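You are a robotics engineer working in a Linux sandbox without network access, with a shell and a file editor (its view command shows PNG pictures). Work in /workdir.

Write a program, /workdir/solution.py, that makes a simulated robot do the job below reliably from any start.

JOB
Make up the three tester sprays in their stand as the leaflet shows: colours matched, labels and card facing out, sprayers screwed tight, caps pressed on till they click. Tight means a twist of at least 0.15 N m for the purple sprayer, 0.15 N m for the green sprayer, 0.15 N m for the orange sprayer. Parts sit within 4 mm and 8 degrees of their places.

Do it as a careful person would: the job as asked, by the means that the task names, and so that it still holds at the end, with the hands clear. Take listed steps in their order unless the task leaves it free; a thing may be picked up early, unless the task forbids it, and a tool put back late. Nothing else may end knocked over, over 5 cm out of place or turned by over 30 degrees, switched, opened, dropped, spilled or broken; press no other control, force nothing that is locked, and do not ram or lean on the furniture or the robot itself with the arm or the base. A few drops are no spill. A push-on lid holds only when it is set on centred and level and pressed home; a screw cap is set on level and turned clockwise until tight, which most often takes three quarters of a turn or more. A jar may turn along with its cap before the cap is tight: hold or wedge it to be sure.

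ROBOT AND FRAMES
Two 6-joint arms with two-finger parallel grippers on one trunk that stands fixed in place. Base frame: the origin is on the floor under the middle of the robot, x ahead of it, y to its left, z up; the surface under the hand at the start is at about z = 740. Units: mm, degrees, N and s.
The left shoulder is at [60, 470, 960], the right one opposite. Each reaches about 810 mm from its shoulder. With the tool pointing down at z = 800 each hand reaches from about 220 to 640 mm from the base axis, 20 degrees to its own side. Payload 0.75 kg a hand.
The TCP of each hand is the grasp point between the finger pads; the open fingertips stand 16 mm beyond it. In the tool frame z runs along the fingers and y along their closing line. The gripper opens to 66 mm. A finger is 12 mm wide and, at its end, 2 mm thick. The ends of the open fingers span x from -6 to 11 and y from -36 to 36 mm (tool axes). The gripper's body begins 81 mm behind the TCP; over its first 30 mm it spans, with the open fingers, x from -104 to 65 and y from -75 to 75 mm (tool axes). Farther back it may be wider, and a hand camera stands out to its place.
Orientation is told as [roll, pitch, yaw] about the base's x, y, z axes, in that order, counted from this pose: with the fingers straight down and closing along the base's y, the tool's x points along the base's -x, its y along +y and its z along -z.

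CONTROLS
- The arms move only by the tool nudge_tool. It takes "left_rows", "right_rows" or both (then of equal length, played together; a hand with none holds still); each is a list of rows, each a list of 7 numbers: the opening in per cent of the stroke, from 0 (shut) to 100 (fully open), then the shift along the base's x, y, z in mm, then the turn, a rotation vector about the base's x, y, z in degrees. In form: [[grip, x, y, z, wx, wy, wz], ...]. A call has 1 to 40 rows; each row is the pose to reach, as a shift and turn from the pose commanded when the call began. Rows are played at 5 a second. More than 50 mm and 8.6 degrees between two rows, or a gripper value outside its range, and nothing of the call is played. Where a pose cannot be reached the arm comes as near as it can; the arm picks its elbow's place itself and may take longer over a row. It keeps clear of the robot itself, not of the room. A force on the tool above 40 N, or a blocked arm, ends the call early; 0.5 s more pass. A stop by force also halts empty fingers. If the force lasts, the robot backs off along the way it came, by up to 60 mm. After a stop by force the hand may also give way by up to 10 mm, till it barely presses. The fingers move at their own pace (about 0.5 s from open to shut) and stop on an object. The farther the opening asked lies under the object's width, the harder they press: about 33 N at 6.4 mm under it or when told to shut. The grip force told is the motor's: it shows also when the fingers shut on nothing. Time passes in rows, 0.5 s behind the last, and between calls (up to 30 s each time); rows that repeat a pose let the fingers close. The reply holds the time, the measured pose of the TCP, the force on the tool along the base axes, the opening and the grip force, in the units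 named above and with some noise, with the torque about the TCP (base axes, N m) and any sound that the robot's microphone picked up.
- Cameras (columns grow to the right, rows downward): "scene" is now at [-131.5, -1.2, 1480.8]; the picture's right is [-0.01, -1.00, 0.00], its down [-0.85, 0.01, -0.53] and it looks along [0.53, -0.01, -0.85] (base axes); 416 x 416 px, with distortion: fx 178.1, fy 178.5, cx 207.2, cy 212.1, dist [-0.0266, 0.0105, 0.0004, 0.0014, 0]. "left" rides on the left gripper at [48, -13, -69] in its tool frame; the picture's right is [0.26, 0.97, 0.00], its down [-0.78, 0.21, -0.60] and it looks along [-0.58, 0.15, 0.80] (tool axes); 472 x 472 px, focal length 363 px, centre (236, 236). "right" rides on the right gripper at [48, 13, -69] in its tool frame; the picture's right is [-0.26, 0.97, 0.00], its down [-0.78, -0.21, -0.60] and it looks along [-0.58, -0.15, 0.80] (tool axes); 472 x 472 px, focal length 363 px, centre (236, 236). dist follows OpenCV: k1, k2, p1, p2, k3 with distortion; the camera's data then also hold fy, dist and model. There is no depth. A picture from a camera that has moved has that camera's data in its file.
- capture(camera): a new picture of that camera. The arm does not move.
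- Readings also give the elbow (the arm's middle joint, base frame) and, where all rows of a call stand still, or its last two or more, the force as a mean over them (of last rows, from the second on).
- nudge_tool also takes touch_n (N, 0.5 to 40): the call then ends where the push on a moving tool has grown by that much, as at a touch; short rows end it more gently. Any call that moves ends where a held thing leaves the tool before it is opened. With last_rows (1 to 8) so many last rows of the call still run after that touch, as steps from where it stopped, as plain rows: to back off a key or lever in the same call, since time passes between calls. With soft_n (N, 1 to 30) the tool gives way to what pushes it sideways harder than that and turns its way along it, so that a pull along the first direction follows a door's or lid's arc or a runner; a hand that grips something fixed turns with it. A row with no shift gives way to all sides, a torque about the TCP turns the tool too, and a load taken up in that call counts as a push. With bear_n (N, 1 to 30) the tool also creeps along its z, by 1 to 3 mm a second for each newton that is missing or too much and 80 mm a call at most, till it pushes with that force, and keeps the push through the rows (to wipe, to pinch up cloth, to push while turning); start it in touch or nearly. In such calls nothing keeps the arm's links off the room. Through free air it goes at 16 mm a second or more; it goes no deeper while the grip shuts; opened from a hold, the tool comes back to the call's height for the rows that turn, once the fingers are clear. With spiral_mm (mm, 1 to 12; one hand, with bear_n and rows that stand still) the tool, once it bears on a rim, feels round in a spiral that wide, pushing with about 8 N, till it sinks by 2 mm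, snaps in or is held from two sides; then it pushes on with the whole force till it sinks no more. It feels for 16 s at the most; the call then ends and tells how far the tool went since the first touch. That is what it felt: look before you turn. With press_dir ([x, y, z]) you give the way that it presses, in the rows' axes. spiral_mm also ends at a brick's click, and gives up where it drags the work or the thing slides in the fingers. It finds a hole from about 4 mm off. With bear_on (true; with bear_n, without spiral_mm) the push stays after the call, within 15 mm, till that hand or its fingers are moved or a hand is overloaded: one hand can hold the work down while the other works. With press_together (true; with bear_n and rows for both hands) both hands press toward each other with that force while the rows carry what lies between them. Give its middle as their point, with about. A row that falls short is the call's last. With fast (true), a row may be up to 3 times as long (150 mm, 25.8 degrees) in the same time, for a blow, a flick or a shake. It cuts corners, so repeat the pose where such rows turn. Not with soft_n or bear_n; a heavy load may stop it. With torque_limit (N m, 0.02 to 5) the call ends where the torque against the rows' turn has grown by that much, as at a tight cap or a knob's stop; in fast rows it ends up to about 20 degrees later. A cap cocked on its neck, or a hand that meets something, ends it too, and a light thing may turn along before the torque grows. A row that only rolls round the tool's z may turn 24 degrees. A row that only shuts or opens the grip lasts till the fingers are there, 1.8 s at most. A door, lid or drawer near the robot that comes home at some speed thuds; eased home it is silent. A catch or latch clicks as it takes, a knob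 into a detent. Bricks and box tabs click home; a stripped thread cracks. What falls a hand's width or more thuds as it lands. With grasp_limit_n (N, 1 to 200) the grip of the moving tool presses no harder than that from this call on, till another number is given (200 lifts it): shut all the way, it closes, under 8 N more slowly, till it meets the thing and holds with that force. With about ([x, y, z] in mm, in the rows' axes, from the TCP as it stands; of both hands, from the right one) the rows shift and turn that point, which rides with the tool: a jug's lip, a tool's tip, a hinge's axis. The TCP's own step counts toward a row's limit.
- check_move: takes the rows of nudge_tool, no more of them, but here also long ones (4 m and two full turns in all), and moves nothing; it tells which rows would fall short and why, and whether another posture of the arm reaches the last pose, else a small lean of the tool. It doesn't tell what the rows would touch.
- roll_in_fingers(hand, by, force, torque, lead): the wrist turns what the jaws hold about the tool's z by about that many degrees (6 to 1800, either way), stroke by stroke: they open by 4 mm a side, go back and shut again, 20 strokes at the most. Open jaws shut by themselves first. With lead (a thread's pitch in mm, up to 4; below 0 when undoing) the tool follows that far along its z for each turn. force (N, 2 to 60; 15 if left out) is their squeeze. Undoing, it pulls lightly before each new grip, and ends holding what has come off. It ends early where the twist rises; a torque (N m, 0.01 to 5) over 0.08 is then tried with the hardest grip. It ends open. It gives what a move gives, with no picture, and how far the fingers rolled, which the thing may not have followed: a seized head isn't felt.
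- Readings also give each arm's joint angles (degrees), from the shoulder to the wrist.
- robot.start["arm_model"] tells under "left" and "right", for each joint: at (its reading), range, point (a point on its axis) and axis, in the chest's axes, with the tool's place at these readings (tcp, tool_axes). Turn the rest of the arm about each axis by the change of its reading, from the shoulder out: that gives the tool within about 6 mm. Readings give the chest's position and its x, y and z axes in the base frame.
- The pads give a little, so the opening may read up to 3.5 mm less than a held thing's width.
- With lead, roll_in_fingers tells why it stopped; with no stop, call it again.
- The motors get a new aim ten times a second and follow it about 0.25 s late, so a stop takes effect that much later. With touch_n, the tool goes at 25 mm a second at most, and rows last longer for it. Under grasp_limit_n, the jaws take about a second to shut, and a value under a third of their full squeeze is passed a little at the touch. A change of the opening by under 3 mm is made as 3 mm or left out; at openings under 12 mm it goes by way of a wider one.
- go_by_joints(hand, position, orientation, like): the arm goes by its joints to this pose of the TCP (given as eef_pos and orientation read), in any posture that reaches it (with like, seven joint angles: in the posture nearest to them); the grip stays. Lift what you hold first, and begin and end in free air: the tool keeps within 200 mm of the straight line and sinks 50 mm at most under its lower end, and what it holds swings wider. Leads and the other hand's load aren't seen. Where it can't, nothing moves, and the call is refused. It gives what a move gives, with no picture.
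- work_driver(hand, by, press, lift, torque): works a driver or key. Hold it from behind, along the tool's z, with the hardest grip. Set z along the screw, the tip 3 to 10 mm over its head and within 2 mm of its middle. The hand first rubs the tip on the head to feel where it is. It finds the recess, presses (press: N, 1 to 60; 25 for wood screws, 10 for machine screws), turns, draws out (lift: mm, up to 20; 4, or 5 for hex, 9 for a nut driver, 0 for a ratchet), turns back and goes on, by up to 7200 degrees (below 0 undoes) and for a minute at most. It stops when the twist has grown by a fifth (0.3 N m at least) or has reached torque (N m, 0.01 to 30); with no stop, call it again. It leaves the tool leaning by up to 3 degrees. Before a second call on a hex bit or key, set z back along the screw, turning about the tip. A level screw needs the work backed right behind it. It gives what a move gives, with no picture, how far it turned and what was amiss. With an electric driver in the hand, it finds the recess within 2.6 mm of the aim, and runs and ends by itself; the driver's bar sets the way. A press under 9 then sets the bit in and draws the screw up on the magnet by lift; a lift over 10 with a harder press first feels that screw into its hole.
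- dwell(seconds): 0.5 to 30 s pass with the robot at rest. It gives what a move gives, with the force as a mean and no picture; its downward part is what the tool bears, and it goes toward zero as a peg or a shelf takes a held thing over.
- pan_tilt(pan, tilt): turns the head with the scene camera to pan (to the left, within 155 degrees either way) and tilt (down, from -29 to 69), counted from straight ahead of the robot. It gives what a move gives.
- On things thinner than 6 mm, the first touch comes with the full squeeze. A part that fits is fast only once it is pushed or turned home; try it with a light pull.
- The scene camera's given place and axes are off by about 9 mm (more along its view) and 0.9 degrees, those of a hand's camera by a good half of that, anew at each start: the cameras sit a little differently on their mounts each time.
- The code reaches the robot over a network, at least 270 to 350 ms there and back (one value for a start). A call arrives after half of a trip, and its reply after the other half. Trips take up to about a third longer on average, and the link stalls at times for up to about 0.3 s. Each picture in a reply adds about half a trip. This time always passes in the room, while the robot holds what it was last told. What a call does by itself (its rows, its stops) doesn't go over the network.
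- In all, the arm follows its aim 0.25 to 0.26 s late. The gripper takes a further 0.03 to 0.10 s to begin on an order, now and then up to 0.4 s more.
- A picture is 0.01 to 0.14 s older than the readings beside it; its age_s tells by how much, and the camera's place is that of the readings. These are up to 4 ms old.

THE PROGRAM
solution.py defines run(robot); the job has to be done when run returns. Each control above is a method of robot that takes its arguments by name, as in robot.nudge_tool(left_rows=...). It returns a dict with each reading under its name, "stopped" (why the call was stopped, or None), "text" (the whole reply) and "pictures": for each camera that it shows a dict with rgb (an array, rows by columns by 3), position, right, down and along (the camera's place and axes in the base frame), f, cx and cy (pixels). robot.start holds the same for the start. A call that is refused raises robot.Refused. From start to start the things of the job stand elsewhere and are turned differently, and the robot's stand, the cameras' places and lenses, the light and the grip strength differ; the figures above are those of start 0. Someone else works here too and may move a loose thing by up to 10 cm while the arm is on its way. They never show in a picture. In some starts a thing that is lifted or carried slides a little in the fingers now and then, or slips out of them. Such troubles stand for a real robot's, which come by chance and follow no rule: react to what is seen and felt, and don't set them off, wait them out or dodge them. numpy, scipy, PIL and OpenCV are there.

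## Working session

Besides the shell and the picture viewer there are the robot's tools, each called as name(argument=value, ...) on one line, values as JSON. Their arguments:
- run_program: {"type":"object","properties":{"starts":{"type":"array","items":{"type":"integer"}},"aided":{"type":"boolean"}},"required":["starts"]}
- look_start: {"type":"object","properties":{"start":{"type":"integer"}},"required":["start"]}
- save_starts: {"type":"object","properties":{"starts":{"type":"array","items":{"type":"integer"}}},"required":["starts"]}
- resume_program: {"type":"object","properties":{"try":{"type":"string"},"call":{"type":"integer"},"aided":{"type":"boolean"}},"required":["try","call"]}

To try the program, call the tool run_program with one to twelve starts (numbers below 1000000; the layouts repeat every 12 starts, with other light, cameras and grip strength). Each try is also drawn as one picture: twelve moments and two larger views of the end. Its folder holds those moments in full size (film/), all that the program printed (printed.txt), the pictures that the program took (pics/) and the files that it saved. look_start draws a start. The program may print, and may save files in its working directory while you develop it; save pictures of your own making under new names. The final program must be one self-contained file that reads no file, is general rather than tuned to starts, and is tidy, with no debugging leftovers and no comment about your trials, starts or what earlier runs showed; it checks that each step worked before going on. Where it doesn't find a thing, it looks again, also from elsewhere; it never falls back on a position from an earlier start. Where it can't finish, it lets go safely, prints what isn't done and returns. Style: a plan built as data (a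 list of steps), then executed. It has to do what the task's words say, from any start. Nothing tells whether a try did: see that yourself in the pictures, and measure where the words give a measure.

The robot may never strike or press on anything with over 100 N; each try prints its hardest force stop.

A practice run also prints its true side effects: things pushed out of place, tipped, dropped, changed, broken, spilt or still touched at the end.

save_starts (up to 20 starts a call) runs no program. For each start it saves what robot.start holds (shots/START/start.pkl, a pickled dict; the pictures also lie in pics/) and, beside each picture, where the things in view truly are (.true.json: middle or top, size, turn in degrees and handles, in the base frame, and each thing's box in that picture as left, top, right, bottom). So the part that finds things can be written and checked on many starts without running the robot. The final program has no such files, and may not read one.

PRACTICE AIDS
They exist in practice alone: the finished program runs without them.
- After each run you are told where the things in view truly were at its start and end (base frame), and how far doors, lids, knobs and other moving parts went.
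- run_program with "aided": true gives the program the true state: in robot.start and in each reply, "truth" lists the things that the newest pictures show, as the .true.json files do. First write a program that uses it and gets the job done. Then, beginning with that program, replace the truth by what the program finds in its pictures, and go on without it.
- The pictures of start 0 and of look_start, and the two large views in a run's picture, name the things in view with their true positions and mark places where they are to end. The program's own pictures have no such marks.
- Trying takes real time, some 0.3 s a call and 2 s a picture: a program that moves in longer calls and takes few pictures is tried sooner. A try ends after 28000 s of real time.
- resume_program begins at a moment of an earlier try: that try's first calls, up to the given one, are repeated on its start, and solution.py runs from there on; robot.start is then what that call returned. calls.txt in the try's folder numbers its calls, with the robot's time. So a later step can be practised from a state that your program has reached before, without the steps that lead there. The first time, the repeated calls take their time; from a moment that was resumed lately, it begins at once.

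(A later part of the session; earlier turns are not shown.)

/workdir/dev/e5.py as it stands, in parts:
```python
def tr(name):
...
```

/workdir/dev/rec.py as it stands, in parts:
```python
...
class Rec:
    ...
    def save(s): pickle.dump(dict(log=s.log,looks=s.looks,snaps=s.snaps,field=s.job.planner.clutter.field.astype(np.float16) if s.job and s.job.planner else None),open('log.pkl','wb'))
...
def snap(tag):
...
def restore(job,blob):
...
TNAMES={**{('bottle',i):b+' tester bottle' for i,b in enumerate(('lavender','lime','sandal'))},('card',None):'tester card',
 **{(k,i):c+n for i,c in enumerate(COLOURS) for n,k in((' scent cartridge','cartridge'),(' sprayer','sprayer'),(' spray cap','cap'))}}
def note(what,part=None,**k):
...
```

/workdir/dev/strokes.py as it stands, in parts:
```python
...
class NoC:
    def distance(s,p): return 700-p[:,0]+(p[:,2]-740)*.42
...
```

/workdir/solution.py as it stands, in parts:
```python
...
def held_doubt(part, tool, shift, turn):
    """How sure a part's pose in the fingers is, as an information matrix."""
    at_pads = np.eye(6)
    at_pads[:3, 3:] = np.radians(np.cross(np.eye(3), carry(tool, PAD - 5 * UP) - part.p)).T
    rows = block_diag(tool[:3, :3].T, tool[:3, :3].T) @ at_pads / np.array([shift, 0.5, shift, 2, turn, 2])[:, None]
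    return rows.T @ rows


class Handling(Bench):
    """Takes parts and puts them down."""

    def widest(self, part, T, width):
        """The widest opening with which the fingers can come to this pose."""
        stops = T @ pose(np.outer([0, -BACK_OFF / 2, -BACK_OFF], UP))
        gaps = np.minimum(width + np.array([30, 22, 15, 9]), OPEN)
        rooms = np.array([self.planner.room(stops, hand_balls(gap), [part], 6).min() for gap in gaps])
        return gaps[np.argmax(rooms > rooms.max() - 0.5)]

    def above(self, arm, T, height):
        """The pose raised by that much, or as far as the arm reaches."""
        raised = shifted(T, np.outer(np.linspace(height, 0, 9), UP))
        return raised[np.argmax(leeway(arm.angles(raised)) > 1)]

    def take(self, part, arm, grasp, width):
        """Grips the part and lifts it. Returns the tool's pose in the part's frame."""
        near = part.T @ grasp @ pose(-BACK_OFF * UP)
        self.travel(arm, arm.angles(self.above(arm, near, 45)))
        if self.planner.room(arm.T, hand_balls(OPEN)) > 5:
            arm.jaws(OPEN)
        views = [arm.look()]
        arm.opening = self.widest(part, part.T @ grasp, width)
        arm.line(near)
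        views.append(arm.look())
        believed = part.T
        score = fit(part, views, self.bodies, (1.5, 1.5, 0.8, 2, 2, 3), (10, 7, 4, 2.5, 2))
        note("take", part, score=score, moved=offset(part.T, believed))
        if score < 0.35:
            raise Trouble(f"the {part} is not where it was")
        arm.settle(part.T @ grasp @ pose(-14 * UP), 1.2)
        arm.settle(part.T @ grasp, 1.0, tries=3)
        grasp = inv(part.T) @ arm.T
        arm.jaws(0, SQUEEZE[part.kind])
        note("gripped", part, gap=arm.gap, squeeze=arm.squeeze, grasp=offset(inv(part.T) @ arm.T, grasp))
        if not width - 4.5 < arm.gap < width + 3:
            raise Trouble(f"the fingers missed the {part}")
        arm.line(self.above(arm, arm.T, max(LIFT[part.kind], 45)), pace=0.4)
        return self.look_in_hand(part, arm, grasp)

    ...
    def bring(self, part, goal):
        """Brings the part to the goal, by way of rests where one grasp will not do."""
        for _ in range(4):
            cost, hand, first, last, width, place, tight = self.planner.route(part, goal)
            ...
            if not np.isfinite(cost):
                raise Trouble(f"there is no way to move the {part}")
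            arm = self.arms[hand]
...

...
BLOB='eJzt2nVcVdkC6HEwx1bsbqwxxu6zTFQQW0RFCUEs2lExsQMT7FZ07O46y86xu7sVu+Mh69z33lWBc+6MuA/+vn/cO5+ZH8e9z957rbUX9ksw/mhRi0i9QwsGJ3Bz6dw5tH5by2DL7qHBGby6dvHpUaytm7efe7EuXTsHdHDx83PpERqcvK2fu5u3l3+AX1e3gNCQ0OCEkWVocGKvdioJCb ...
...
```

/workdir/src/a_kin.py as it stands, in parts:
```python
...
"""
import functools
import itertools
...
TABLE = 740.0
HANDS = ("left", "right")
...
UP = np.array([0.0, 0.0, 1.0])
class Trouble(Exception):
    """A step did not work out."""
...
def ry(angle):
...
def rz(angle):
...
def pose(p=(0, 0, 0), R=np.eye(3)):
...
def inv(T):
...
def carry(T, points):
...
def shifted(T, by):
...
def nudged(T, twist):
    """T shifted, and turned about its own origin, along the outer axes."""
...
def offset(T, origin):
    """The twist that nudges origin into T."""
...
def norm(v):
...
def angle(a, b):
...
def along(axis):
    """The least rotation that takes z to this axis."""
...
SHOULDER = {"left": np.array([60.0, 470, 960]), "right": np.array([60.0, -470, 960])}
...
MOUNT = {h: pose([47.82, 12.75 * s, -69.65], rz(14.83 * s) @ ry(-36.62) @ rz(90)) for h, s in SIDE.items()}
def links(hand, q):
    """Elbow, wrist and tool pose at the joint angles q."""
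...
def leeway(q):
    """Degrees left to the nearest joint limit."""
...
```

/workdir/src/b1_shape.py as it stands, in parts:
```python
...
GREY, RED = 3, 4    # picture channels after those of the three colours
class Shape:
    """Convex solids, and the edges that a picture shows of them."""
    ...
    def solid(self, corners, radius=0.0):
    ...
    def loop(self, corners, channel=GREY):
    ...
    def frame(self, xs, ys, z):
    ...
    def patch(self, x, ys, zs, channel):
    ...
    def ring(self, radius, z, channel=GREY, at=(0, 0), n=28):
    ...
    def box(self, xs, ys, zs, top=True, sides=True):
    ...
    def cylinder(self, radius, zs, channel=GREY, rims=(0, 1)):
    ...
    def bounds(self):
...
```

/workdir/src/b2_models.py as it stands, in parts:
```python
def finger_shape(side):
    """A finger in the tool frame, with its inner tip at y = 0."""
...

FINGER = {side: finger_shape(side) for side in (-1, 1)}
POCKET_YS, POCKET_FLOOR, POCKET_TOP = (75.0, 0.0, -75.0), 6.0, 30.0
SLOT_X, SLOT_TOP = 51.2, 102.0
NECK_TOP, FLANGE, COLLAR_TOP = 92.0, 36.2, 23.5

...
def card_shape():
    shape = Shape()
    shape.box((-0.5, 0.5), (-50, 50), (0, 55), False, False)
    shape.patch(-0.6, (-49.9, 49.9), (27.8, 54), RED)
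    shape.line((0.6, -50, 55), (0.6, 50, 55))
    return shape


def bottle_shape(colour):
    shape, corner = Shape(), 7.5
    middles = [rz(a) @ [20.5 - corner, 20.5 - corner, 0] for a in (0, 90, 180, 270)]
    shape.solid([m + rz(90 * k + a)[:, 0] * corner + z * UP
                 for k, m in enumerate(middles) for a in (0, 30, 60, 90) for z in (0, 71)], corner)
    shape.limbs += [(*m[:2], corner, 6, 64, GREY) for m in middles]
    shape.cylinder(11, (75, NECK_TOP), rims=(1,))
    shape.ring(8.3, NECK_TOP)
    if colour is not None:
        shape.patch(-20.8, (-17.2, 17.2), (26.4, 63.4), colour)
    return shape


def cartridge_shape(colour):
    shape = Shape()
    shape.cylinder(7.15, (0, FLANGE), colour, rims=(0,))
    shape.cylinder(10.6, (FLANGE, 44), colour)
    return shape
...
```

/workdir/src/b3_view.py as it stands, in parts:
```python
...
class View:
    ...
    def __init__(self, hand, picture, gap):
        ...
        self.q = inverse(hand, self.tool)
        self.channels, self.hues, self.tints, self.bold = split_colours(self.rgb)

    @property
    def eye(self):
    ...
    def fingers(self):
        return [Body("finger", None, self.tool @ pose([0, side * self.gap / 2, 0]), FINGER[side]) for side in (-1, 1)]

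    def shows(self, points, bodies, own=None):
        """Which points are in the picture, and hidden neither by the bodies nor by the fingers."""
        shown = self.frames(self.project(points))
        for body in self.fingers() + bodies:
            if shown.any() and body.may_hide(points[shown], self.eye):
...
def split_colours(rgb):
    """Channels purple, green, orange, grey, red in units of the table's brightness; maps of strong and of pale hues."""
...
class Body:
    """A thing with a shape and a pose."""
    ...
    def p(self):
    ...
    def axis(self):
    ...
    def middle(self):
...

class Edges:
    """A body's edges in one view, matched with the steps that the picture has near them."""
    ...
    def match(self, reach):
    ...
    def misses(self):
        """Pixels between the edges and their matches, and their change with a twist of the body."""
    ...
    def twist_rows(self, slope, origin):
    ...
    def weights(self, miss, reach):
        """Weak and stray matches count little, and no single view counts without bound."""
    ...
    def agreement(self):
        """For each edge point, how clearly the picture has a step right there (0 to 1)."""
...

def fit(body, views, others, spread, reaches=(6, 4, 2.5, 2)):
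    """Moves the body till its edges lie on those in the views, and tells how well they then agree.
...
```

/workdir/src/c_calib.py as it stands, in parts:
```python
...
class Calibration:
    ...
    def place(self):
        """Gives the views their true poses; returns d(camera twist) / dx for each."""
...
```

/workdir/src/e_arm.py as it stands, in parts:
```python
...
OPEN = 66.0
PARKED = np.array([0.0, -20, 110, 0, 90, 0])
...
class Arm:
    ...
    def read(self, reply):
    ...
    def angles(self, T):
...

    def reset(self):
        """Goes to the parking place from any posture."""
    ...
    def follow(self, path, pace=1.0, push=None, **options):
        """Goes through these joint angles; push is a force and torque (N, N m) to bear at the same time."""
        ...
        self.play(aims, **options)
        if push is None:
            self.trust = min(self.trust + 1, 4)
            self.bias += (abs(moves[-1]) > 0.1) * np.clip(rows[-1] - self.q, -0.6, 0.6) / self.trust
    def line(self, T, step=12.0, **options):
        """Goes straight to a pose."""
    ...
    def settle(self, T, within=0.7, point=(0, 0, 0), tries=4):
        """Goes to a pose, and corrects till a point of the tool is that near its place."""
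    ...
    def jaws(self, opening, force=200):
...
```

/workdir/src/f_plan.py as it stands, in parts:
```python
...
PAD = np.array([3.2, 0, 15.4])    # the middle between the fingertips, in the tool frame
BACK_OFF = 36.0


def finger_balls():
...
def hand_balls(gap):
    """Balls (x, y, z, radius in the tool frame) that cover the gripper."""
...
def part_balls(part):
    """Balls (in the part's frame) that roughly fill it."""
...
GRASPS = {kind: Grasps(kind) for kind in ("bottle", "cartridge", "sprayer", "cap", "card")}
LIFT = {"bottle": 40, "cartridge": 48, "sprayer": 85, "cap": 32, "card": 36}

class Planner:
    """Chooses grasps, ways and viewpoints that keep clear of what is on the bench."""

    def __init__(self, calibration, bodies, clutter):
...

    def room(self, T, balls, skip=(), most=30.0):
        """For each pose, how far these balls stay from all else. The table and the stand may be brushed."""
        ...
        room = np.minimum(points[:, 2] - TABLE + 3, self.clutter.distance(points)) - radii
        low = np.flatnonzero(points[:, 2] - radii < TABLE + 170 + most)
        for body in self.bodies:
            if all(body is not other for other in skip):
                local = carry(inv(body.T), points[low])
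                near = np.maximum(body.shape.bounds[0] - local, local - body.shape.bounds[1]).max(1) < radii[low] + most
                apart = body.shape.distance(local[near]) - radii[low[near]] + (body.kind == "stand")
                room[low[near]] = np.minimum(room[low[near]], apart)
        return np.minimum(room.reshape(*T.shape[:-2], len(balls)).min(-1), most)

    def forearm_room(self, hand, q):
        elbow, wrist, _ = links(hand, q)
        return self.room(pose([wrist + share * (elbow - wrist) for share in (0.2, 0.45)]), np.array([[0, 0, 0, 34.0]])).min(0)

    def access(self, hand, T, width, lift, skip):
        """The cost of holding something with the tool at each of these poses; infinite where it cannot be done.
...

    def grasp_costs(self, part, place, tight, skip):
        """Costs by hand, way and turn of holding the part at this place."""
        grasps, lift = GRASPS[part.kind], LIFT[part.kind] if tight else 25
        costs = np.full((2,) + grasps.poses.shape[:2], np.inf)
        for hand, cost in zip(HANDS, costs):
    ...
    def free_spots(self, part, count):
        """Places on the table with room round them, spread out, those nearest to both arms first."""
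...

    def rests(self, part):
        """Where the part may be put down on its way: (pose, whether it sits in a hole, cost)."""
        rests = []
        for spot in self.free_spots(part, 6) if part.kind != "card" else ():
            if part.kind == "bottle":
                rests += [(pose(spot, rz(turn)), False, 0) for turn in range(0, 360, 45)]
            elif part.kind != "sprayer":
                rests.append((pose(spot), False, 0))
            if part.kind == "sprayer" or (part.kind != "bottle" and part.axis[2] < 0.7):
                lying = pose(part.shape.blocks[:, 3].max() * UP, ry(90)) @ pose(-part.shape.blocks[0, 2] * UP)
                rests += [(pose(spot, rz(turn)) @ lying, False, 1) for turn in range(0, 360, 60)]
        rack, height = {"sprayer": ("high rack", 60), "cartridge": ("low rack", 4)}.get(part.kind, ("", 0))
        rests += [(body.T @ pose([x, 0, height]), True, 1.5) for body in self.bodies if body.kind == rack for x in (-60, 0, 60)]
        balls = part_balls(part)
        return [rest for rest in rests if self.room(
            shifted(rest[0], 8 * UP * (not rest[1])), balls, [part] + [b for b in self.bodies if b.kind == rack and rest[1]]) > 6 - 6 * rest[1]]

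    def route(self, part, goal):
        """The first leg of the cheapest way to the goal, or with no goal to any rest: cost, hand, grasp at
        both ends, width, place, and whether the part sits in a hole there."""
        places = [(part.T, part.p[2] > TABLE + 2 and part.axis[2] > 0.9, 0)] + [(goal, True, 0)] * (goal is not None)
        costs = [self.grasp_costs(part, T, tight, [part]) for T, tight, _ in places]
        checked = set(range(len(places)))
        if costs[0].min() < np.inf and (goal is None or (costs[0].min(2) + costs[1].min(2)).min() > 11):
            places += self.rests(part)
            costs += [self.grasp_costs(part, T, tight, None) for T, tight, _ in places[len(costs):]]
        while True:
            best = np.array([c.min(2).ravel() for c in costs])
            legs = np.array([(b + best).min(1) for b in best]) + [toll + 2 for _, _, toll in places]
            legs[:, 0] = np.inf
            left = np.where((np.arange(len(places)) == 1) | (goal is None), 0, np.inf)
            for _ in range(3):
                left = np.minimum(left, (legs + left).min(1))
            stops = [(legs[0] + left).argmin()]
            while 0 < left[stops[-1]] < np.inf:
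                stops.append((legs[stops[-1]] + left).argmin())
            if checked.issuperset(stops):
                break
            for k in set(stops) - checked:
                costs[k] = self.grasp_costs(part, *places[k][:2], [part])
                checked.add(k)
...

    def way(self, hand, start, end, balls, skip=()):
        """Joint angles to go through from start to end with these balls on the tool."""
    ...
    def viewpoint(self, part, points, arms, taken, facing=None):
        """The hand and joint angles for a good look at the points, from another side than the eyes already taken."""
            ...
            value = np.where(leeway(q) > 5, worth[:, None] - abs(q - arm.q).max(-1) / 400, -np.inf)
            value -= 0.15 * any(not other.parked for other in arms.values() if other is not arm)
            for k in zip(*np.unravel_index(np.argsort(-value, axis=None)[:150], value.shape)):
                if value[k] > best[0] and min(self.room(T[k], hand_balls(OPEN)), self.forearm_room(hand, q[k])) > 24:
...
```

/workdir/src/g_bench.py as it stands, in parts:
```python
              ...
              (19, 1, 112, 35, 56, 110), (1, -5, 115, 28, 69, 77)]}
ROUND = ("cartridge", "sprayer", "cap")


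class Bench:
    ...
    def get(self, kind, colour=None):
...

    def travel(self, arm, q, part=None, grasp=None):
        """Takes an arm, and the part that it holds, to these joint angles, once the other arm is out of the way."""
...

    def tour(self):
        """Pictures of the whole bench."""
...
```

```bash
cd /workdir && python3 - <<'P'
def sub(f,a,b,n=1):
    s=open(f).read();assert a in s,(f,a);open(f,'w').write(s.replace(a,b,n))
# ---- models
sub('src/b2_models.py','''FINGER = {side: finger_shape(side) for side in (-1, 1)}
POCKET_YS, POCKET_FLOOR, POCKET_TOP = (75.0, 0.0, -75.0), 6.0, 30.0
SLOT_X, SLOT_TOP = 51.2, 102.0
''','''def palm_shape():
    shape = Shape()
    for extent in (((-26, 19), (-80, 80), (-105, -77)), ((-115, -20), (-25, 25), (-134, -80)),
                   ((28, 70), (-29, 29), (-100, -65)), ((-42, 42), (-55, 55), (-240, -100))):
        shape.box(*extent, False, False)
    return shape


def limb_shape():
    shape = Shape()
    shape.cylinder(42, (-30, 330), rims=())
    return shape


FINGER, PALM, LIMB = {side: finger_shape(side) for side in (-1, 1)}, palm_shape(), limb_shape()
POCKET_YS, POCKET_FLOOR, POCKET_TOP = (75.0, 0.0, -75.0), 6.0, 30.0
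SLOT_X, SLOT_FLOOR, SLOT_TOP = 51.2, 83.0, 102.0
''')
sub('src/b2_models.py','''    shape.box((-0.5, 0.5), (-50, 50), (0, 55), False, False)
    shape.patch(-0.6, (-49.9, 49.9), (27.8, 54), RED)
    shape.line((0.6, -50, 55), (0.6, 50, 55))
''','''    shape.box((-0.5, 0.5), (-50, 50), (0, 55), False, False)
    shape.patch(-0.6, (-49.9, 49.9), (27.8, 54), RED)
    shape.patch(0.6, (-50, 50), (0, 55), GREY)
    for a, b in itertools.pairwise([(-50, 27), (-50, 0), (50, 0), (50, 27)]):
        shape.line((-0.6, *a), (-0.6, *b))
''')
s=open('src/b2_models.py').read();a=s.index('def bottle_shape');b=s.index('def cartridge_shape')
s=s[:a]+'''def bottle_shape(colour):
    """Its label faces -x and follows the round corners."""
    shape, flat, corner = Shape(), 12.3, 8.7
    middles = [rz(a) @ [flat, flat, 0] for a in (0, 90, 180, 270)]
    shape.solid([m + rz(90 * k + a)[:, 0] * corner + z * UP
                 for k, m in enumerate(middles) for a in (0, 30, 60, 90) for z in (0, 70)], corner)
    shape.limbs += [(*m[:2], corner, 6, 64, GREY) for m in middles]
    shape.cylinder(11.3, (76, NECK_TOP), rims=(1,))
    shape.ring(8.5, NECK_TOP)
    if colour is not None:
        bend = [(-19.9, 17.1), (-21.3, 13), (-21.3, -13), (-19.9, -17.1)]
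        shape.loop([(*xy, 26.3) for xy in bend] + [(*xy, 63.6) for xy in bend[::-1]], colour)
    return shape


'''+s[b:];open('src/b2_models.py','w').write(s)
# ---- views
sub('src/b3_view.py','''        self.channels, self.hues, self.tints, self.bold = split_colours(self.rgb)
''','''        self.channels, self.hues, self.tints, self.bold = split_colours(self.rgb)
        self.other_arm = []
''')
sub('src/b3_view.py','''        return [Body("finger", None, self.tool @ pose([0, side * self.gap / 2, 0]), FINGER[side]) for side in (-1, 1)]
''','''        return finger_bodies(self.tool, self.gap)
''')
sub('src/b3_view.py','hidden neither by the bodies nor by the fingers','hidden neither by the bodies nor by the robot')
sub('src/b3_view.py','for body in self.fingers() + bodies:','for body in self.fingers() + self.other_arm + bodies:')
sub('src/b3_view.py','''class Edges:''','''def finger_bodies(tool, gap):
    return [Body("finger", None, tool @ pose([0, side * gap / 2, 0]), FINGER[side]) for side in (-1, 1)]


class Edges:''')
s=open('src/b3_view.py').read();a=s.index('def fit(body')
s=s[:a]+'''def fit_together(guesses, views, others, reaches, play=0.0):
    """Moves bodies till their edges lie on those in the views, and tells how well each then agrees.

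    guesses pairs each body with how far it may be off: six figures, or a 6 x 6 information matrix.
    The views after the first may be off by play.
    """
    bodies, starts = zip(*((body, body.T) for body, _ in guesses))
    eyes, first = [view.T for view in views], 6 * len(bodies)
    info = block_diag(*(np.diag(np.power(s, -2.0)) if np.ndim(s) == 1 else s for _, s in guesses),
                      np.diag(np.repeat([1e-3] + [play + 1e-3] * (len(views) - 1), 3) ** -2))
    x = np.zeros(len(info))
    for step, reach in enumerate(reaches):
        if step % 2 == 0:
            seen = [(i, k, Edges(body, view, others)) for i, body in enumerate(bodies) for k, view in enumerate(views)]
            seen = [(i, k, edges) for i, k, edges in seen if len(edges.local) >= 8]
        for _, _, edges in seen:
            edges.match(reach)
        for _ in range(2):
            H, g = info.copy(), info @ x
            for i, k, edges in seen:
                miss, slope = edges.misses()
                rows, weight = np.zeros((len(miss), len(x))), edges.weights(miss, reach)
                rows[:, 6 * i:6 * i + 6] = edges.twist_rows(slope, bodies[i].p)
                rows[:, first + 3 * k:first + 3 * k + 3] = -slope
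                H += rows.T @ (rows * weight[:, None])
                g += rows.T @ (weight * miss)
            x -= np.linalg.solve(H, g)
            for body, start, twist in zip(bodies, starts, x[:first].reshape(-1, 6)):
                body.T = nudged(start, twist)
            for view, eye, shift in zip(views, eyes, x[first:].reshape(-1, 3)):
                view.T = shifted(eye, shift)
    agreements = [[edges.agreement() for i, _, edges in seen if bodies[i] is body] for body in bodies]
    for view, eye in zip(views, eyes):
        view.T = eye
    return [np.concatenate(agreement).mean() if agreement else 0.0 for agreement in agreements]


def fit(body, views, others, spread, reaches=(6, 4, 2.5, 2), play=0.0):
    return fit_together([(body, spread)], views, others, reaches, play)[0]
''';open('src/b3_view.py','w').write(s)
# ---- arm
sub('src/e_arm.py','''    def reset(self):''','''    def bodies(self, q):
        """The arm as an obstacle, at these joint angles."""
        elbow, wrist, _ = links(self.hand, q)
        tool = self.calibration.tool(self.hand, q)
        limbs = [Body("limb", None, pose(a, along(b - a)), LIMB) for a, b in ((SHOULDER[self.hand], elbow), (elbow, wrist))]
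        return finger_bodies(tool, self.gap) + [Body("palm", None, tool, PALM)] + limbs

    def reset(self):''')
sub('src/e_arm.py','''        if push is None:
            self.trust''','''        if push is None and norm(offset(self.T, self.calibration.tool(self.hand, rows[-1]))[:3]) < 4 + 8 / (1 + self.trust):
            self.trust''')
# ---- planner
sub('src/f_plan.py','''    def room(self, T''','''    def beside(self, bodies):
        return Planner(self.calibration, self.bodies + bodies, self.clutter)

    def room(self, T''')
sub('src/f_plan.py','''        low = np.flatnonzero(points[:, 2] - radii < TABLE + 170 + most)
        for body in self.bodies:
            if all(body is not other for other in skip):
                local = carry(inv(body.T), points[low])
                near = np.maximum(body.shape.bounds[0] - local, local - body.shape.bounds[1]).max(1) < radii[low] + most
                apart = body.shape.distance(local[near]) - radii[low[near]] + (body.kind == "stand")
                room[low[near]] = np.minimum(room[low[near]], apart)
''','''        for body in self.bodies:
            if body not in skip:
                near = np.flatnonzero(norm(points - body.middle) < body.radius + radii + most)
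                local = carry(inv(body.T), points[near])
                close = np.maximum(body.shape.bounds[0] - local, local - body.shape.bounds[1]).max(1) < radii[near] + most
                near, apart = near[close], body.shape.distance(local[close]) + (body.kind == "stand")
                room[near] = np.minimum(room[near], apart - radii[near])
''')
sub('src/f_plan.py','for share in (0.2, 0.45)]','for share in (0.2, 0.45, 0.7, 1)]')
s=open('src/f_plan.py').read();a=s.index('    def rests(');b=s.index('    def way(')
s=s[:a]+'''    def rests(self, part):
        """Poses on the table at which the part may be put down on its way."""
        rests = []
        for spot in self.free_spots(part, 6) if part.kind != "card" else ():
            if part.kind != "sprayer":
                rests += [pose(spot, rz(turn)) for turn in (range(0, 360, 45) if part.kind == "bottle" else [0])]
            if part.kind == "sprayer" or (part.kind in ROUND and part.axis[2] < 0.7):
                lying = pose(part.shape.blocks[:, 3].max() * UP, ry(90)) @ pose(-part.shape.blocks[0, 2] * UP)
                rests += [pose(spot, rz(turn)) @ lying for turn in range(0, 360, 60)]
        balls = part_balls(part)
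        return [rest for rest in rests if self.room(shifted(rest, 8 * UP), balls, [part]) > 6]

    def route(self, part, goal):
        """The first leg of the cheapest way to the goal or, with no goal, to any rest."""
        places = [part.T] + [goal] * (goal is not None)
        costs = [self.grasp_costs(part, T, [part]) for T in places]
        checked = set(range(len(places)))
        if costs[0].min() < np.inf and (goal is None or (costs[0].min(2) + costs[1].min(2)).min() > 12):
            places += self.rests(part)
            costs += [self.grasp_costs(part, T, None) for T in places[len(costs):]]
        while True:
            best = np.array([c.min(2).ravel() for c in costs])
            legs = np.array([(b + best).min(1) for b in best]) + 3
            legs[:, 0] = np.inf
            left = np.where((np.arange(len(places)) == 1) | (goal is None), 0, np.inf)
            for _ in range(3):
                left = np.minimum(left, (legs + left).min(1))
            stops = [(legs[0] + left).argmin()]
            while 0 < left[stops[-1]] < np.inf:
                stops.append((legs[stops[-1]] + left).argmin())
            if checked.issuperset(stops):
                break
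            for k in set(stops) - checked:
                costs[k] = self.grasp_costs(part, places[k], [part])
                checked.add(k)
        to, grasps = stops[0], GRASPS[part.kind]
        hand, way = np.unravel_index((best[0] + best[to]).argmin(), costs[0].shape[:2])
        ends = [grasps.poses[way, costs[k][hand, way].argmin()] for k in (0, to)]
        return Leg(legs[0, to] + left[to], HANDS[hand], *ends, grasps.widths[way], places[to])

    def stroke(self, sprayer):
        """The hand and its grasps, five degrees apart, for the best clockwise stroke on the collar."""
        best = (np.inf, None, None)
        for hand, lean in itertools.product(HANDS, (0, 10, 20, 30, 40, 50, 60, -30, -45)):
            grasps = pose(R=rz(np.arange(540, 0, -5.0))) @ pose(11 * UP, ry(180 - lean)) @ pose(6 * UP - PAD)
            cost = self.access(hand, sprayer.T @ grasps, 35, 10, [sprayer])
            spin = self.calibration.angles(hand, sprayer.T @ grasps)[:, 5]
            for count, first in itertools.product((11, 16, 21, 26), range(72)):
                span = slice(first, first + count)
                value = cost[span].max() + 100 / count + 100 * (abs(np.diff(spin[span])).max() > 30)
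                if value < best[0]:
                    best = (value, hand, grasps[span])
        if best[0] > 100:
            raise Trouble(f"no hand can turn the {sprayer}")
        return best[1:]

    def poke(self, cap):
        """The hand and its pose for pressing on the middle of the cap's top with shut fingers."""
        poses = cap.T @ np.array([pose(25 * UP, rz(turn) @ ry(180 - lean)) @ pose(-PAD - [np.sign(lean) * 4.9, 0, 0])
                                  for turn in range(0, 360, 15) for lean in range(0, 61, 10)])
        costs = np.array([self.access(hand, poses, 0, 20, [cap]) for hand in HANDS])
        if not np.isfinite(costs.min()):
            raise Trouble(f"no hand can press the {cap}")
        hand, best = np.unravel_index(costs.argmin(), costs.shape)
        return HANDS[hand], inv(cap.T) @ poses[best]

'''+s[b:];open('src/f_plan.py','w').write(s)
sub('src/f_plan.py','''    def grasp_costs(self, part, place, tight, skip):
        """Costs by hand, way and turn of holding the part at this place."""
        grasps, lift = GRASPS[part.kind], LIFT[part.kind] if tight else 25
''','''    def grasp_costs(self, part, place, skip):
        """Costs by hand, way and turn of holding the part at this place."""
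        grasps, lift = GRASPS[part.kind], LIFT[part.kind] if place[2, 3] > TABLE + 3 and place[2, 2] > 0.5 else 25
''')
sub('src/f_plan.py','''

class Planner:''','''Leg = collections.namedtuple("Leg", "cost hand first last width place")    # first, last: the grasp at both ends


class Planner:''')
sub('src/f_plan.py','''BACK_OFF = 36.0
''','''BACK_OFF = 36.0
ROUND = ("cartridge", "sprayer", "cap")
''')
sub('src/g_bench.py','''ROUND = ("cartridge", "sprayer", "cap")
''','')
sub('src/a_kin.py','import functools','import collections\nimport functools')
sub('src/f_plan.py','''            value -= 0.15 * any(not other.parked for other in arms.values() if other is not arm)
''','''            value -= 0.15 * arm.parked
''')
s=open('src/g_bench.py').read();a=s.index('    def travel(');b=s.index('    def tour(')
s=s[:a]+'''    def other(self, arm):
        return self.arms[HANDS[arm.hand == HANDS[0]]]

    def go(self, arm, q, part=None, grasp=None):
        """Takes an arm, and the part that it holds, to these joint angles."""
        balls, other = hand_balls(max(arm.gap, arm.opening)), self.other(arm)
        if part is not None:
            held = part_balls(part)
            balls = np.r_[balls, np.c_[carry(inv(grasp), held[:, :3]), held[:, 3]]]
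        arm.follow(self.planner.beside(other.bodies(other.q)).way(arm.hand, arm.q, q, balls, [part]))

    def park(self, arm):
        if not arm.parked:
            self.go(arm, PARKED)

    def travel(self, arm, q, part=None, grasp=None):
        """Goes there once the other arm is out of the way."""
        self.park(self.other(arm))
        self.go(arm, q, part, grasp)

    def look(self, arm):
        view, other = arm.look(), self.other(arm)
        view.other_arm = other.bodies(other.q)
        return view

'''+s[b:];open('src/g_bench.py','w').write(s)
P
cat > src/h_job.py <<'P'


# ---------------------------------------------------------------- handling

Fitting = collections.namedtuple("Fitting", "holder height mouth rest play squeeze")
FITTINGS = {    # what takes the part, its final height there, how far above that it enters and first rests, its play, N
    "bottle": Fitting("stand", POCKET_FLOOR, POCKET_TOP - POCKET_FLOOR, 0, 1.6, 22),
    "cartridge": Fitting("bottle", POCKET_FLOOR + NECK_TOP - FLANGE, FLANGE, 0, 1.2, 15),
    "sprayer": Fitting("cartridge", POCKET_FLOOR + 80, 77, 4.8, 2.0, 20),
    "cap": Fitting("sprayer", POCKET_FLOOR + 80 + COLLAR_TOP, 20, 3, 1.4, 12),
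    "card": Fitting("stand", SLOT_FLOOR, SLOT_TOP - SLOT_FLOOR, 0, 1.4, 20)}
SLIDES = [pose()] + [pose(shift) for shift in ([0, 0, 6], [0, 0, 12], [0, 0, -6], [6, 0, 0], [-6, 0, 0])] + [
    pose(PAD - 6 * UP, ry(turn)) @ pose(6 * UP - PAD) for turn in (-24, -12, 12, 24)]
WIDE = (12, 8, 5, 3, 2, 2)    # pixels that successive rounds of a fit search


def held_doubt(part, tool, shift, turn):
    """How sure a part's pose in the fingers is, as an information matrix."""
    at_pads = np.eye(6)
    at_pads[:3, 3:] = np.radians(np.cross(np.eye(3), carry(tool, PAD - 5 * UP) - part.p)).T
    spread = np.array([shift, 0.7, shift, 0.7 * turn, turn, 0.7 * turn])
    rows = block_diag(tool[:3, :3].T, tool[:3, :3].T) @ at_pads / spread[:, None]
    return rows.T @ rows


class Hold:
    """An arm with a part in its fingers; grasp is the tool's pose in the part's frame."""

    def __init__(self, arm, part, grasp):
        self.arm, self.part, self.grasp = arm, part, grasp

    @property
    def T(self):
        return self.arm.T @ inv(self.grasp)

    @property
    def tip(self):
        """The part's lower end, in the tool frame."""
        return carry(inv(self.grasp), self.part.shape.bounds[0] * UP)

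    def tool_pose(self, place, wanted):
        """The tool's pose with the part at the place; a round part is turned to bring it near the wanted one."""
        if self.part.kind not in ROUND:
            return place @ self.grasp
        turn = place[:3, :3].T @ wanted[:3, :3] @ self.grasp[:3, :3].T
        return place @ pose(R=rz(np.degrees(np.arctan2(turn[1, 0] - turn[0, 1], turn[0, 0] + turn[1, 1])))) @ self.grasp


class Handling(Bench):
    """Takes parts and puts them down."""
    hold = None

    def home(self, part):
        """Where the part is to end."""
        if part is self.stand:
            return part.T
        x, y = (SLOT_X, 0) if part.kind == "card" else (0, POCKET_YS[self.pockets.index(part.colour)])
        return self.stand.T @ pose([x, y, FITTINGS[part.kind].height])

    def holder(self, part):
        kind = FITTINGS[part.kind].holder
        return self.stand if kind == "stand" else self.get(kind, part.colour)

    def widest(self, part, T, width):
        """The widest opening with which the fingers can come to this pose."""
        stops = T @ pose(np.outer([0, -BACK_OFF / 2, -BACK_OFF], UP))
        gaps = np.minimum(width + np.array([30, 22, 15, 9]), OPEN)
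        rooms = np.array([self.planner.room(stops, hand_balls(gap), [part], 6).min() for gap in gaps])
        return gaps[np.argmax(rooms > rooms.max() - 0.5)]

    def above(self, arm, T, height):
        """The pose raised by that much, or as far as the arm reaches."""
        raised = shifted(T, np.outer(np.linspace(height, 0, 9), UP))
        return raised[np.argmax(leeway(arm.angles(raised)) > 1)]

    def approach(self, part, arm, grasp, width):
        """Brings the open fingers before the part, and measures it from there."""
        near = part.T @ grasp @ pose(-BACK_OFF * UP)
        self.travel(arm, arm.angles(self.above(arm, near, 45)))
        if arm.gap < OPEN - 3 and self.planner.room(arm.T, hand_balls(OPEN)) > 5:
            arm.jaws(OPEN)
        views = [self.look(arm)]
        arm.opening = self.widest(part, part.T @ grasp, width)
        arm.line(near)
        views.append(self.look(arm))
        believed, upright = part.T, abs(part.axis[2]) > 0.995
        score = fit(part, views, self.bodies, (2, 2, 1.2, 2 - 1.6 * upright, 2 - 1.6 * upright, 3), WIDE, 0.3)
        note("approach", part, score=score, moved=offset(part.T, believed))
        if score < 0.35:
            raise Trouble(f"the {part} is not where it was")

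    def grip(self, part, arm, T, width, force):
        """Shuts the fingers on the part with the tool at this pose."""
        arm.settle(T, 1.0, PAD, 3)
        arm.jaws(0, force)
        if arm.squeeze < 0.6 * force:
            arm.jaws(0, force)
        if not max(width - 4.5, -1) < arm.gap < width + 3:
            raise Trouble(f"the fingers missed the {part}")

    def let_go(self, part, arm):
        """Opens the fingers and draws them back."""
        arm.jaws(min(self.widest(part, arm.T, arm.gap), arm.gap + 16))
        self.hold = None
        arm.line(arm.T @ pose(-BACK_OFF * UP), pace=0.5)
        clear = self.above(arm, arm.T, 30)
        arm.opening = max(arm.opening, OPEN * (self.planner.room(np.array([arm.T, clear]), hand_balls(OPEN)).min() > 5))
        arm.line(clear)

    def take(self, part, leg):
        """Grips the part and lifts it."""
        arm = self.arms[leg.hand]
        self.approach(part, arm, leg.first, leg.width)
        arm.settle(part.T @ leg.first @ pose(-14 * UP), 1.5, PAD, 2)
        self.grip(part, arm, part.T @ leg.first, leg.width, FITTINGS[part.kind].squeeze)
        grasp = inv(part.T) @ arm.T
        self.hold = Hold(arm, part, grasp @ pose([0, carry(inv(grasp), inv(leg.first)[:3, :3] @ np.zeros(3) + carry(leg.first, PAD))[1], 0]))
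        arm.line(self.above(arm, arm.T, max(LIFT[part.kind], 45)), pace=0.4)
        self.measure([arm])

    def measure(self, arms, holder=None):
        """Measures how the part sits in the fingers. Returns how the holder is shifted in the same pictures."""
        hold, part, views = self.hold, self.hold.part, [self.look(arm) for arm in arms]
        tool, tries = views[0].tool, []
        for slide in SLIDES:
            part.T = tool @ slide @ inv(hold.grasp)
            score = fit(part, views, self.bodies, held_doubt(part, tool, len(arms), 1.5 * len(arms)), WIDE, 1.2)
            tries.append((score + 0.07 * (not tries), part.T))
        score, part.T = max(tries, key=lambda pair: pair[0])
        shift, scores = np.zeros(3), None
        if holder is not None:
            believed = holder.T
            scores = fit_together([(part, held_doubt(part, tool, 2, 3)), (holder, (1.8, 1.8, 1.8, 0.3, 0.3, 1))],
                                  views, self.bodies, WIDE[1:], 1.2)
            mouth = carry(inv(believed), self.home(part)[:3, 3] * UP + holder.p * [1, 1, 0])
            shift, holder.T = carry(holder.T, mouth) - carry(believed, mouth), believed
        note("measure", part, k=int(np.argmax([t[0] for t in tries])), score=score, both=np.round(scores or 0, 2).tolist(),
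             moved=offset(inv(tool) @ part.T, inv(hold.grasp)), shift=shift, gap=hold.arm.gap)
        if score < 0.25:
            raise Trouble(f"the {part} is not seen in the fingers")
        hold.grasp = inv(part.T) @ tool
        return shift

    def call_helper(self, place, wanted):
        """Brings the other hand's camera to where it sees the held part go to the place."""
        arm, part, helper = self.hold.arm, self.hold.part, self.other(self.hold.arm)
        planner = self.planner.beside(arm.bodies(arm.q) + arm.bodies(arm.angles(self.hold.tool_pose(place, wanted))))
        points = part.shape.edges[::4, :3]
        points = np.r_[carry(shifted(place, FITTINGS[part.kind].mouth * UP), points), carry(place, points)]
        eye = (arm.T @ MOUNT[arm.hand])[:3, 3]
        _, q = planner.viewpoint(part, points, {helper.hand: helper}, [eye], None if part.kind in ROUND else -place[:3, 0])
        helper.opening = OPEN
        self.go(helper, q)
        return helper

    def lower(self, T, start, end):
        """Lowers the tool from start to end above the pose T. Returns the height at which it stays."""
        arm = self.hold.arm
        heights = np.r_[start - 7, np.linspace(start - 13, end - 2.5, max(int((start - end) / 18) + 1, 1) + 1)]
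        for height in sorted({max(height, end - 2.5) for height in heights}, reverse=True):
            arm.line(shifted(T, height * UP), pace=0.3)
            reached = (carry(arm.T, self.hold.tip) - carry(T, self.hold.tip))[2]
            note("down", height=height, off=carry(arm.T, self.hold.tip) - carry(shifted(T, height * UP), self.hold.tip), force=arm.force)
            if reached > height + 5:
                break
        return reached

    def put(self, place, wanted, holder):
        """Sets the held part down at the place, in a holder or on the table, and lets go."""
        hold, arm, part = self.hold, self.hold.arm, self.hold.part
        _, _, mouth, rest, play, _ = FITTINGS[part.kind] if holder else Fitting(None, 0, 2, 0, 3, 0)
        self.travel(arm, arm.angles(self.above(arm, hold.tool_pose(place, wanted), mouth + 22)), part, hold.grasp)
        part.T = hold.T
        arms = [arm] + ([self.call_helper(place, wanted)] if holder else [])
        height, shift = mouth + 3, self.measure(arms, holder)
        for attempt in range(7):
            aside = rz(137.0 * attempt)[:, 0] * play * 0.6 * (attempt > 1)
            for again in (bool(holder), False)[not holder:]:
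                T = hold.tool_pose(shifted(place, shift + aside), wanted)
                if norm(carry(arm.T, hold.tip) - carry(shifted(T, height * UP), hold.tip)) > play * 0.4:
                    arm.settle(shifted(T, height * UP), play * 0.45, hold.tip)
                shift = self.measure(arms, holder) if again else shift
            height = self.lower(T, height, rest)
            if height < rest + 4.5:
                shift = self.measure(arms, holder)
                miss = part.p - place[:3, 3] - shift
                note("seated", part, miss=miss)
                if miss[2] < rest + 4 and norm(miss[:2]) < 5 or not holder:
                    break
            height = min(height + 5, mouth + 3) if height > rest + 4.5 else mouth + 3
            arm.line(shifted(T, height * UP), pace=0.3)
            shift = self.measure(arms, holder)
        else:
            raise Trouble(f"the {part} does not go into its place")
        self.let_go(part, arm)
        part.T = hold.tool_pose(shifted(place, rest * UP), wanted) @ inv(hold.grasp)
        score = fit(part, [self.look(a) for a in arms], self.bodies, (2, 2, 2, 0.5, 0.5, 4), WIDE, 1.0)
        note("put", part, score=score, off=part.p - place[:3, 3], lean=angle(part.axis, place[:3, 2]))
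        if score < 0.3:
            raise Trouble(f"the {part} did not stay where it was put")

    def bring(self, part, home=True):
        """Brings the part home, by way of rests where one grasp will not do; or only out of the way."""
        for _ in range(4):
            goal = self.home(part) if home else None
            if home and self.holder(part) is not self.stand:
                goal[:2, 3] = self.holder(part).middle[:2]
            leg = self.planner.route(part, goal)
            note("route", part, cost=leg.cost, hand=leg.hand, lean=angle(leg.first[:3, 2], -UP), to=leg.place[:3, 3])
            if not np.isfinite(leg.cost):
                raise Trouble(f"there is no way to move the {part}")
            self.take(part, leg)
            self.put(leg.place, leg.place @ leg.last, self.holder(part) if leg.place is goal else None)
            if leg.place is goal or not home:
                return

    def tighten(self, sprayer):
        """Screws the sprayer down in strokes, with a grip that slips before the thread can suffer."""
        sprayer.T = pose(sprayer.p)
        hand, grasps = self.planner.stroke(sprayer)
        arm, twists = self.arms[hand], []
        self.approach(sprayer, arm, grasps[0], 31)
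        poses = pose(sprayer.p) @ grasps
        path = arm.angles(shifted(poses, -np.outer(1 + np.arange(len(poses)) / 24, UP)))
        for _ in range(int(1000 / 5 / (len(poses) - 1)) + 1):
            self.grip(sprayer, arm, poses[0], 31, 25)
            for k in range(5, len(poses), 5):
                arm.follow(path[k - 4:k + 1])
                twists.append(arm.torque[2])
                if twists[-1] > 0.2 + np.median(twists[:-1] or [0.05]):
                    note("tight", sprayer, hand=hand, lean=angle(poses[0, :3, 2], -UP), stroke=len(poses), twists=np.round(twists, 2).tolist())
                    arm.follow(path[k - 1:k])
                    self.let_go(sprayer, arm)
                    sprayer.T[2, 3] = self.home(sprayer)[2, 3]
                    return
            arm.jaws(44)
            arm.follow(arm.angles(poses[::-1]))
        self.let_go(sprayer, arm)
        raise Trouble(f"the {sprayer} does not get tight")

    def press(self, cap):
        """Presses on the cap with shut fingers till it clicks."""
        cap.T = pose(cap.p)
        hand, grasp = self.planner.poke(cap)
        arm = self.arms[hand]
        self.approach(cap, arm, grasp, 36)
        T = pose(cap.p) @ grasp
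        arm.jaws(0)
        arm.settle(shifted(T, 4 * UP), 0.8, PAD)
        arm.heard = ""
        for force in range(0, 33, 4):
            arm.follow([arm.angles(shifted(T, -2 * UP))], pace=0.4, push=np.array([0, 0, -force, 0, 0, 0.0]))
            note("press", cap, force=force, off=offset(arm.T, T), felt=arm.force, true=tr(cap))
            if "click" in arm.heard:
                break
        arm.line(shifted(T, 30 * UP), pace=0.4)
        arm.jaws(OPEN)
P
python3 - <<'P'
f='/workdir/src/h_job.py';s=open(f).read()
s=s.replace('''        grasp = inv(part.T) @ arm.T
        self.hold = Hold(arm, part, grasp @ pose([0, carry(inv(grasp), inv(leg.first)[:3, :3] @ np.zeros(3) + carry(leg.first, PAD))[1], 0]))
''','''        aside = carry(inv(arm.T) @ part.T @ leg.first, PAD) * [0, 1, 0]
        self.hold = Hold(arm, part, inv(part.T) @ arm.T @ pose(aside))
''')
open(f,'w').write(s)
f='/workdir/dev/rec.py';s=open(f).read()
s+='''def tr(part):
    for t in REC.log[-1][2].get('truth') or []:
        if t['name']==TNAMES.get((part.kind,part.colour)): return f"{t['centre']} y{t['yaw']:.0f} t{t['tilt']}"
'''
open(f,'w').write(s)
P
cat > dev/e6.py <<'P'
def run(robot):
  r=Rec(robot)
  try:
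    j=r.job=Handling(r);restore(j,BLOB)
    for c in range(3): s=j.get('sprayer',c);s.T=pose([*j.get('bottle',c).p[:2],830.8])
    for c in range(3): j.tighten(j.get('sprayer',c));print(tr(j.get('sprayer',c)))
    snap('tight')
    for c in range(3):
        cap=j.get('cap',c);j.bring(cap);snap(f'cap{c}');j.press(cap)
    snap('caps');j.bring(j.get('card'));snap('card')
  except Exception: traceback.print_exc(file=__import__('sys').stdout)
  finally: r.save()
P
./mk.sh e6 011_start24 sprayer2 && python3 -c "
exec(open('dev/ld.py').read())"
```

```text
call 351
```

resume_program(try="011_start24", call=351, aided=true)

```text
start 24: the program ran to its end; ended at 1286 s after 348 calls; force stops 0; side effects: tester purple cap is still touched; picture: runs/013_start24/film.png
truly, at the start (base frame, mm): lavender tester bottle middle [491.0, 128.0, 786.0], turned -134.0 degrees; lime tester bottle middle [613.0, 231.0, 786.0], turned 11.0 degrees; green scent cartridge middle [434.0, -247.0, 762.0], turned 145.0 degrees; sandal tester bottle middle [399.0, 222.0, 786.0], turned 84.0 degrees; orange scent cartridge middle [649.0, 50.0, 762.0], turned -148.0 degrees; tester card middle [449.0, -60.0, 772.0], turned -90.0 degrees; purple sprayer middle [381.0, -147.0, 756.0], turned -90.0 degrees; purple spray cap middle [428.0, 46.0, 752.0], turned -85.0 degrees; green sprayer middle [507.0, -419.0, 756.0], turned 109.0 degrees; green spray cap middle [332.0, 37.0, 752.0], turned 60.0 degrees; orange sprayer middle [481.0, -164.0, 756.0], turned -145.0 degrees; orange spray cap middle [311.0, -34.0, 752.0], turned -178.0 degrees; trial floor cleaner bottle middle [465.0, 360.0, 813.0], turned -55.0 degrees; trial bathroom cleaner bottle middle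 [545.0, 360.0, 813.0], turned 80.0 degrees
truly, at the end (base frame, mm): lavender tester bottle middle [551.0, 14.0, 792.0], turned -90.0 degrees; lime tester bottle middle [549.0, -59.0, 792.0], turned -89.0 degrees; sandal tester bottle middle [551.0, -136.0, 792.0], turned -90.0 degrees; tester card middle [449.0, -60.0, 772.0], turned -90.0 degrees; purple sprayer middle [551.0, 14.0, 819.0], turned 0.0 degrees; purple spray cap middle [550.0, 13.0, 883.0], turned -14.0 degrees; green sprayer middle [549.0, -59.0, 819.0], turned -12.0 degrees; green spray cap middle [332.0, 37.0, 752.0], turned 60.0 degrees; orange sprayer middle [551.0, -136.0, 819.0], turned 15.0 degrees; orange spray cap middle [311.0, -34.0, 752.0], turned -178.0 degrees; tester leaflet middle [807.0, -26.0, 873.0], turned -97.0 degrees; trial bathroom cleaner bottle middle [545.0, 360.0, 813.0], turned 80.0 degrees; trial floor cleaner bottle middle [465.0, 360.0, 813.0], turned -55.0 degrees; trial toilet cleaner bottle middle [630.0, 356.0, 815.0], turned -115.0 degrees; trial disinfectant bottle middle [715.0, 360.0, 806.0], turned -160.0 degrees
0.77 both=[0.67, 0.58] moved=[ 0.2 -0.4 -0.5  0.3 -0.3 -0.4] shift=[ 0.3 -0.9 -0.4] gap=25.00 TRUE mine-[-0.9  2.6  0.1] tilt 179/1.1 yaw -9
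[653] down  height=16.00 off=[ 1.6 -1.3  4.4] force=[-2.6  1.8  2.1]
[654] down  height=10.00 off=[ 2.5 -1.5  9.9] force=[0.3 0.  6.7]
[657] measure purple cap k=0 score=0.75 both=[0.65, 0.59] moved=[ 0.5  0.1 -0.6 -0.4  2.7  0.9] shift=[ 0.4 -1.2 -0.9] gap=25.00 TRUE mine-[-0.9  1.7 -1.1] tilt 178/3.0 yaw -11
[663] measure purple cap k=0 score=0.76 both=[0.67, 0.56] moved=[-0.3 -0.1  0.1  0.4 -1.  -0.9] shift=[ 0.1 -1.1 -0.2] gap=25.00 TRUE mine-[-1.2  2.9 -0.6] tilt 178/1.0 yaw -11
[668] down  height=16.00 off=[-0.3 -0.1  3.9] force=[ 0.5 -0.4  4. ]
[669] down  height=10.00 off=[ 2.3 -2.4 10.1] force=[-3.5  3.2  7. ]
[672] measure purple cap k=0 score=0.76 both=[0.65, 0.56] moved=[ 0.6 -0.4 -1.  -0.3  2.6  0.9] shift=[ 0.2 -1.2 -0.3] gap=25.00 TRUE mine-[-0.1  2.  -0.4] tilt 178/2.9 yaw -12
[678] measure purple cap k=0 score=0.74 both=[0.67, 0.55] moved=[-0.3  0.5  0.3  0.2 -0.3 -0.8] shift=[ 0.2 -1.4 -0.3] gap=25.00 TRUE mine-[-1.1  1.5 -1. ] tilt 179/1.2 yaw -12
[681] down  height=16.00 off=[ 0.5 -0.   4. ] force=[-2.2  1.   4.4]
[682] down  height=10.00 off=[ 2.9 -2.4  9.8] force=[-2.9  2.7  6. ]
[685] measure purple cap k=0 score=0.76 both=[0.7, 0.52] moved=[ 0.   0.1 -0.8 -0.   2.3  0.2] shift=[ 0.4 -1.5 -0.1] gap=24.80 TRUE mine-[-0.9  1.7 -0.3] tilt 177/2.7 yaw -14
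[690] measure purple cap k=0 score=0.85 both=[0.73, 0.54] moved=[-0.2  0.3  0.6 -0.   0.1 -0.1] shift=[ 0.3 -1.8 -0.1] gap=24.80 TRUE mine-[-1.1  1.3 -2.2] tilt 180/0.3 yaw -13
[695] down  height=16.00 off=[ 0.2 -0.7  3.5] force=[-2.3  1.5  6.1]
[696] down  height=10.00 off=[ 3.  -2.4 10. ] force=[-2.1  3.4  5.5]
[699] measure purple cap k=0 score=0.76 both=[0.68, 0.54] moved=[ 0.2 -0.3 -0.5  0.  -0.5  0.1] shift=[ 0.1 -1.5 -0.6] gap=24.80 TRUE mine-[-0.8  2.6  0.1] tilt 180/0.2 yaw -14
Traceback (most recent call last):
  File "solution.py", line 1930, in run
    cap=j.get('cap',c);j.bring(cap);snap(f'cap{c}');j.press(cap)
                       ~~~~~~~^^^^^
  File "solution.py", line 1825, in bring
    self.put(leg.place, leg.place @ leg.last, self.holder(part) if leg.place is goal else None)
    ~~~~~~~~^^^^^^^^^^^^^^^^^^^^^^^^^^^^^^^^^^^^^^^^^^^^^^^^^^^^^^^^^^^^^^^^^^^^^^^^^^^^^^^^^^^
  File "solution.py", line 1806, in put
    raise Trouble(f"the {part} does not go into its place")
<run_path>.Trouble: the purple cap does not go into its place
```

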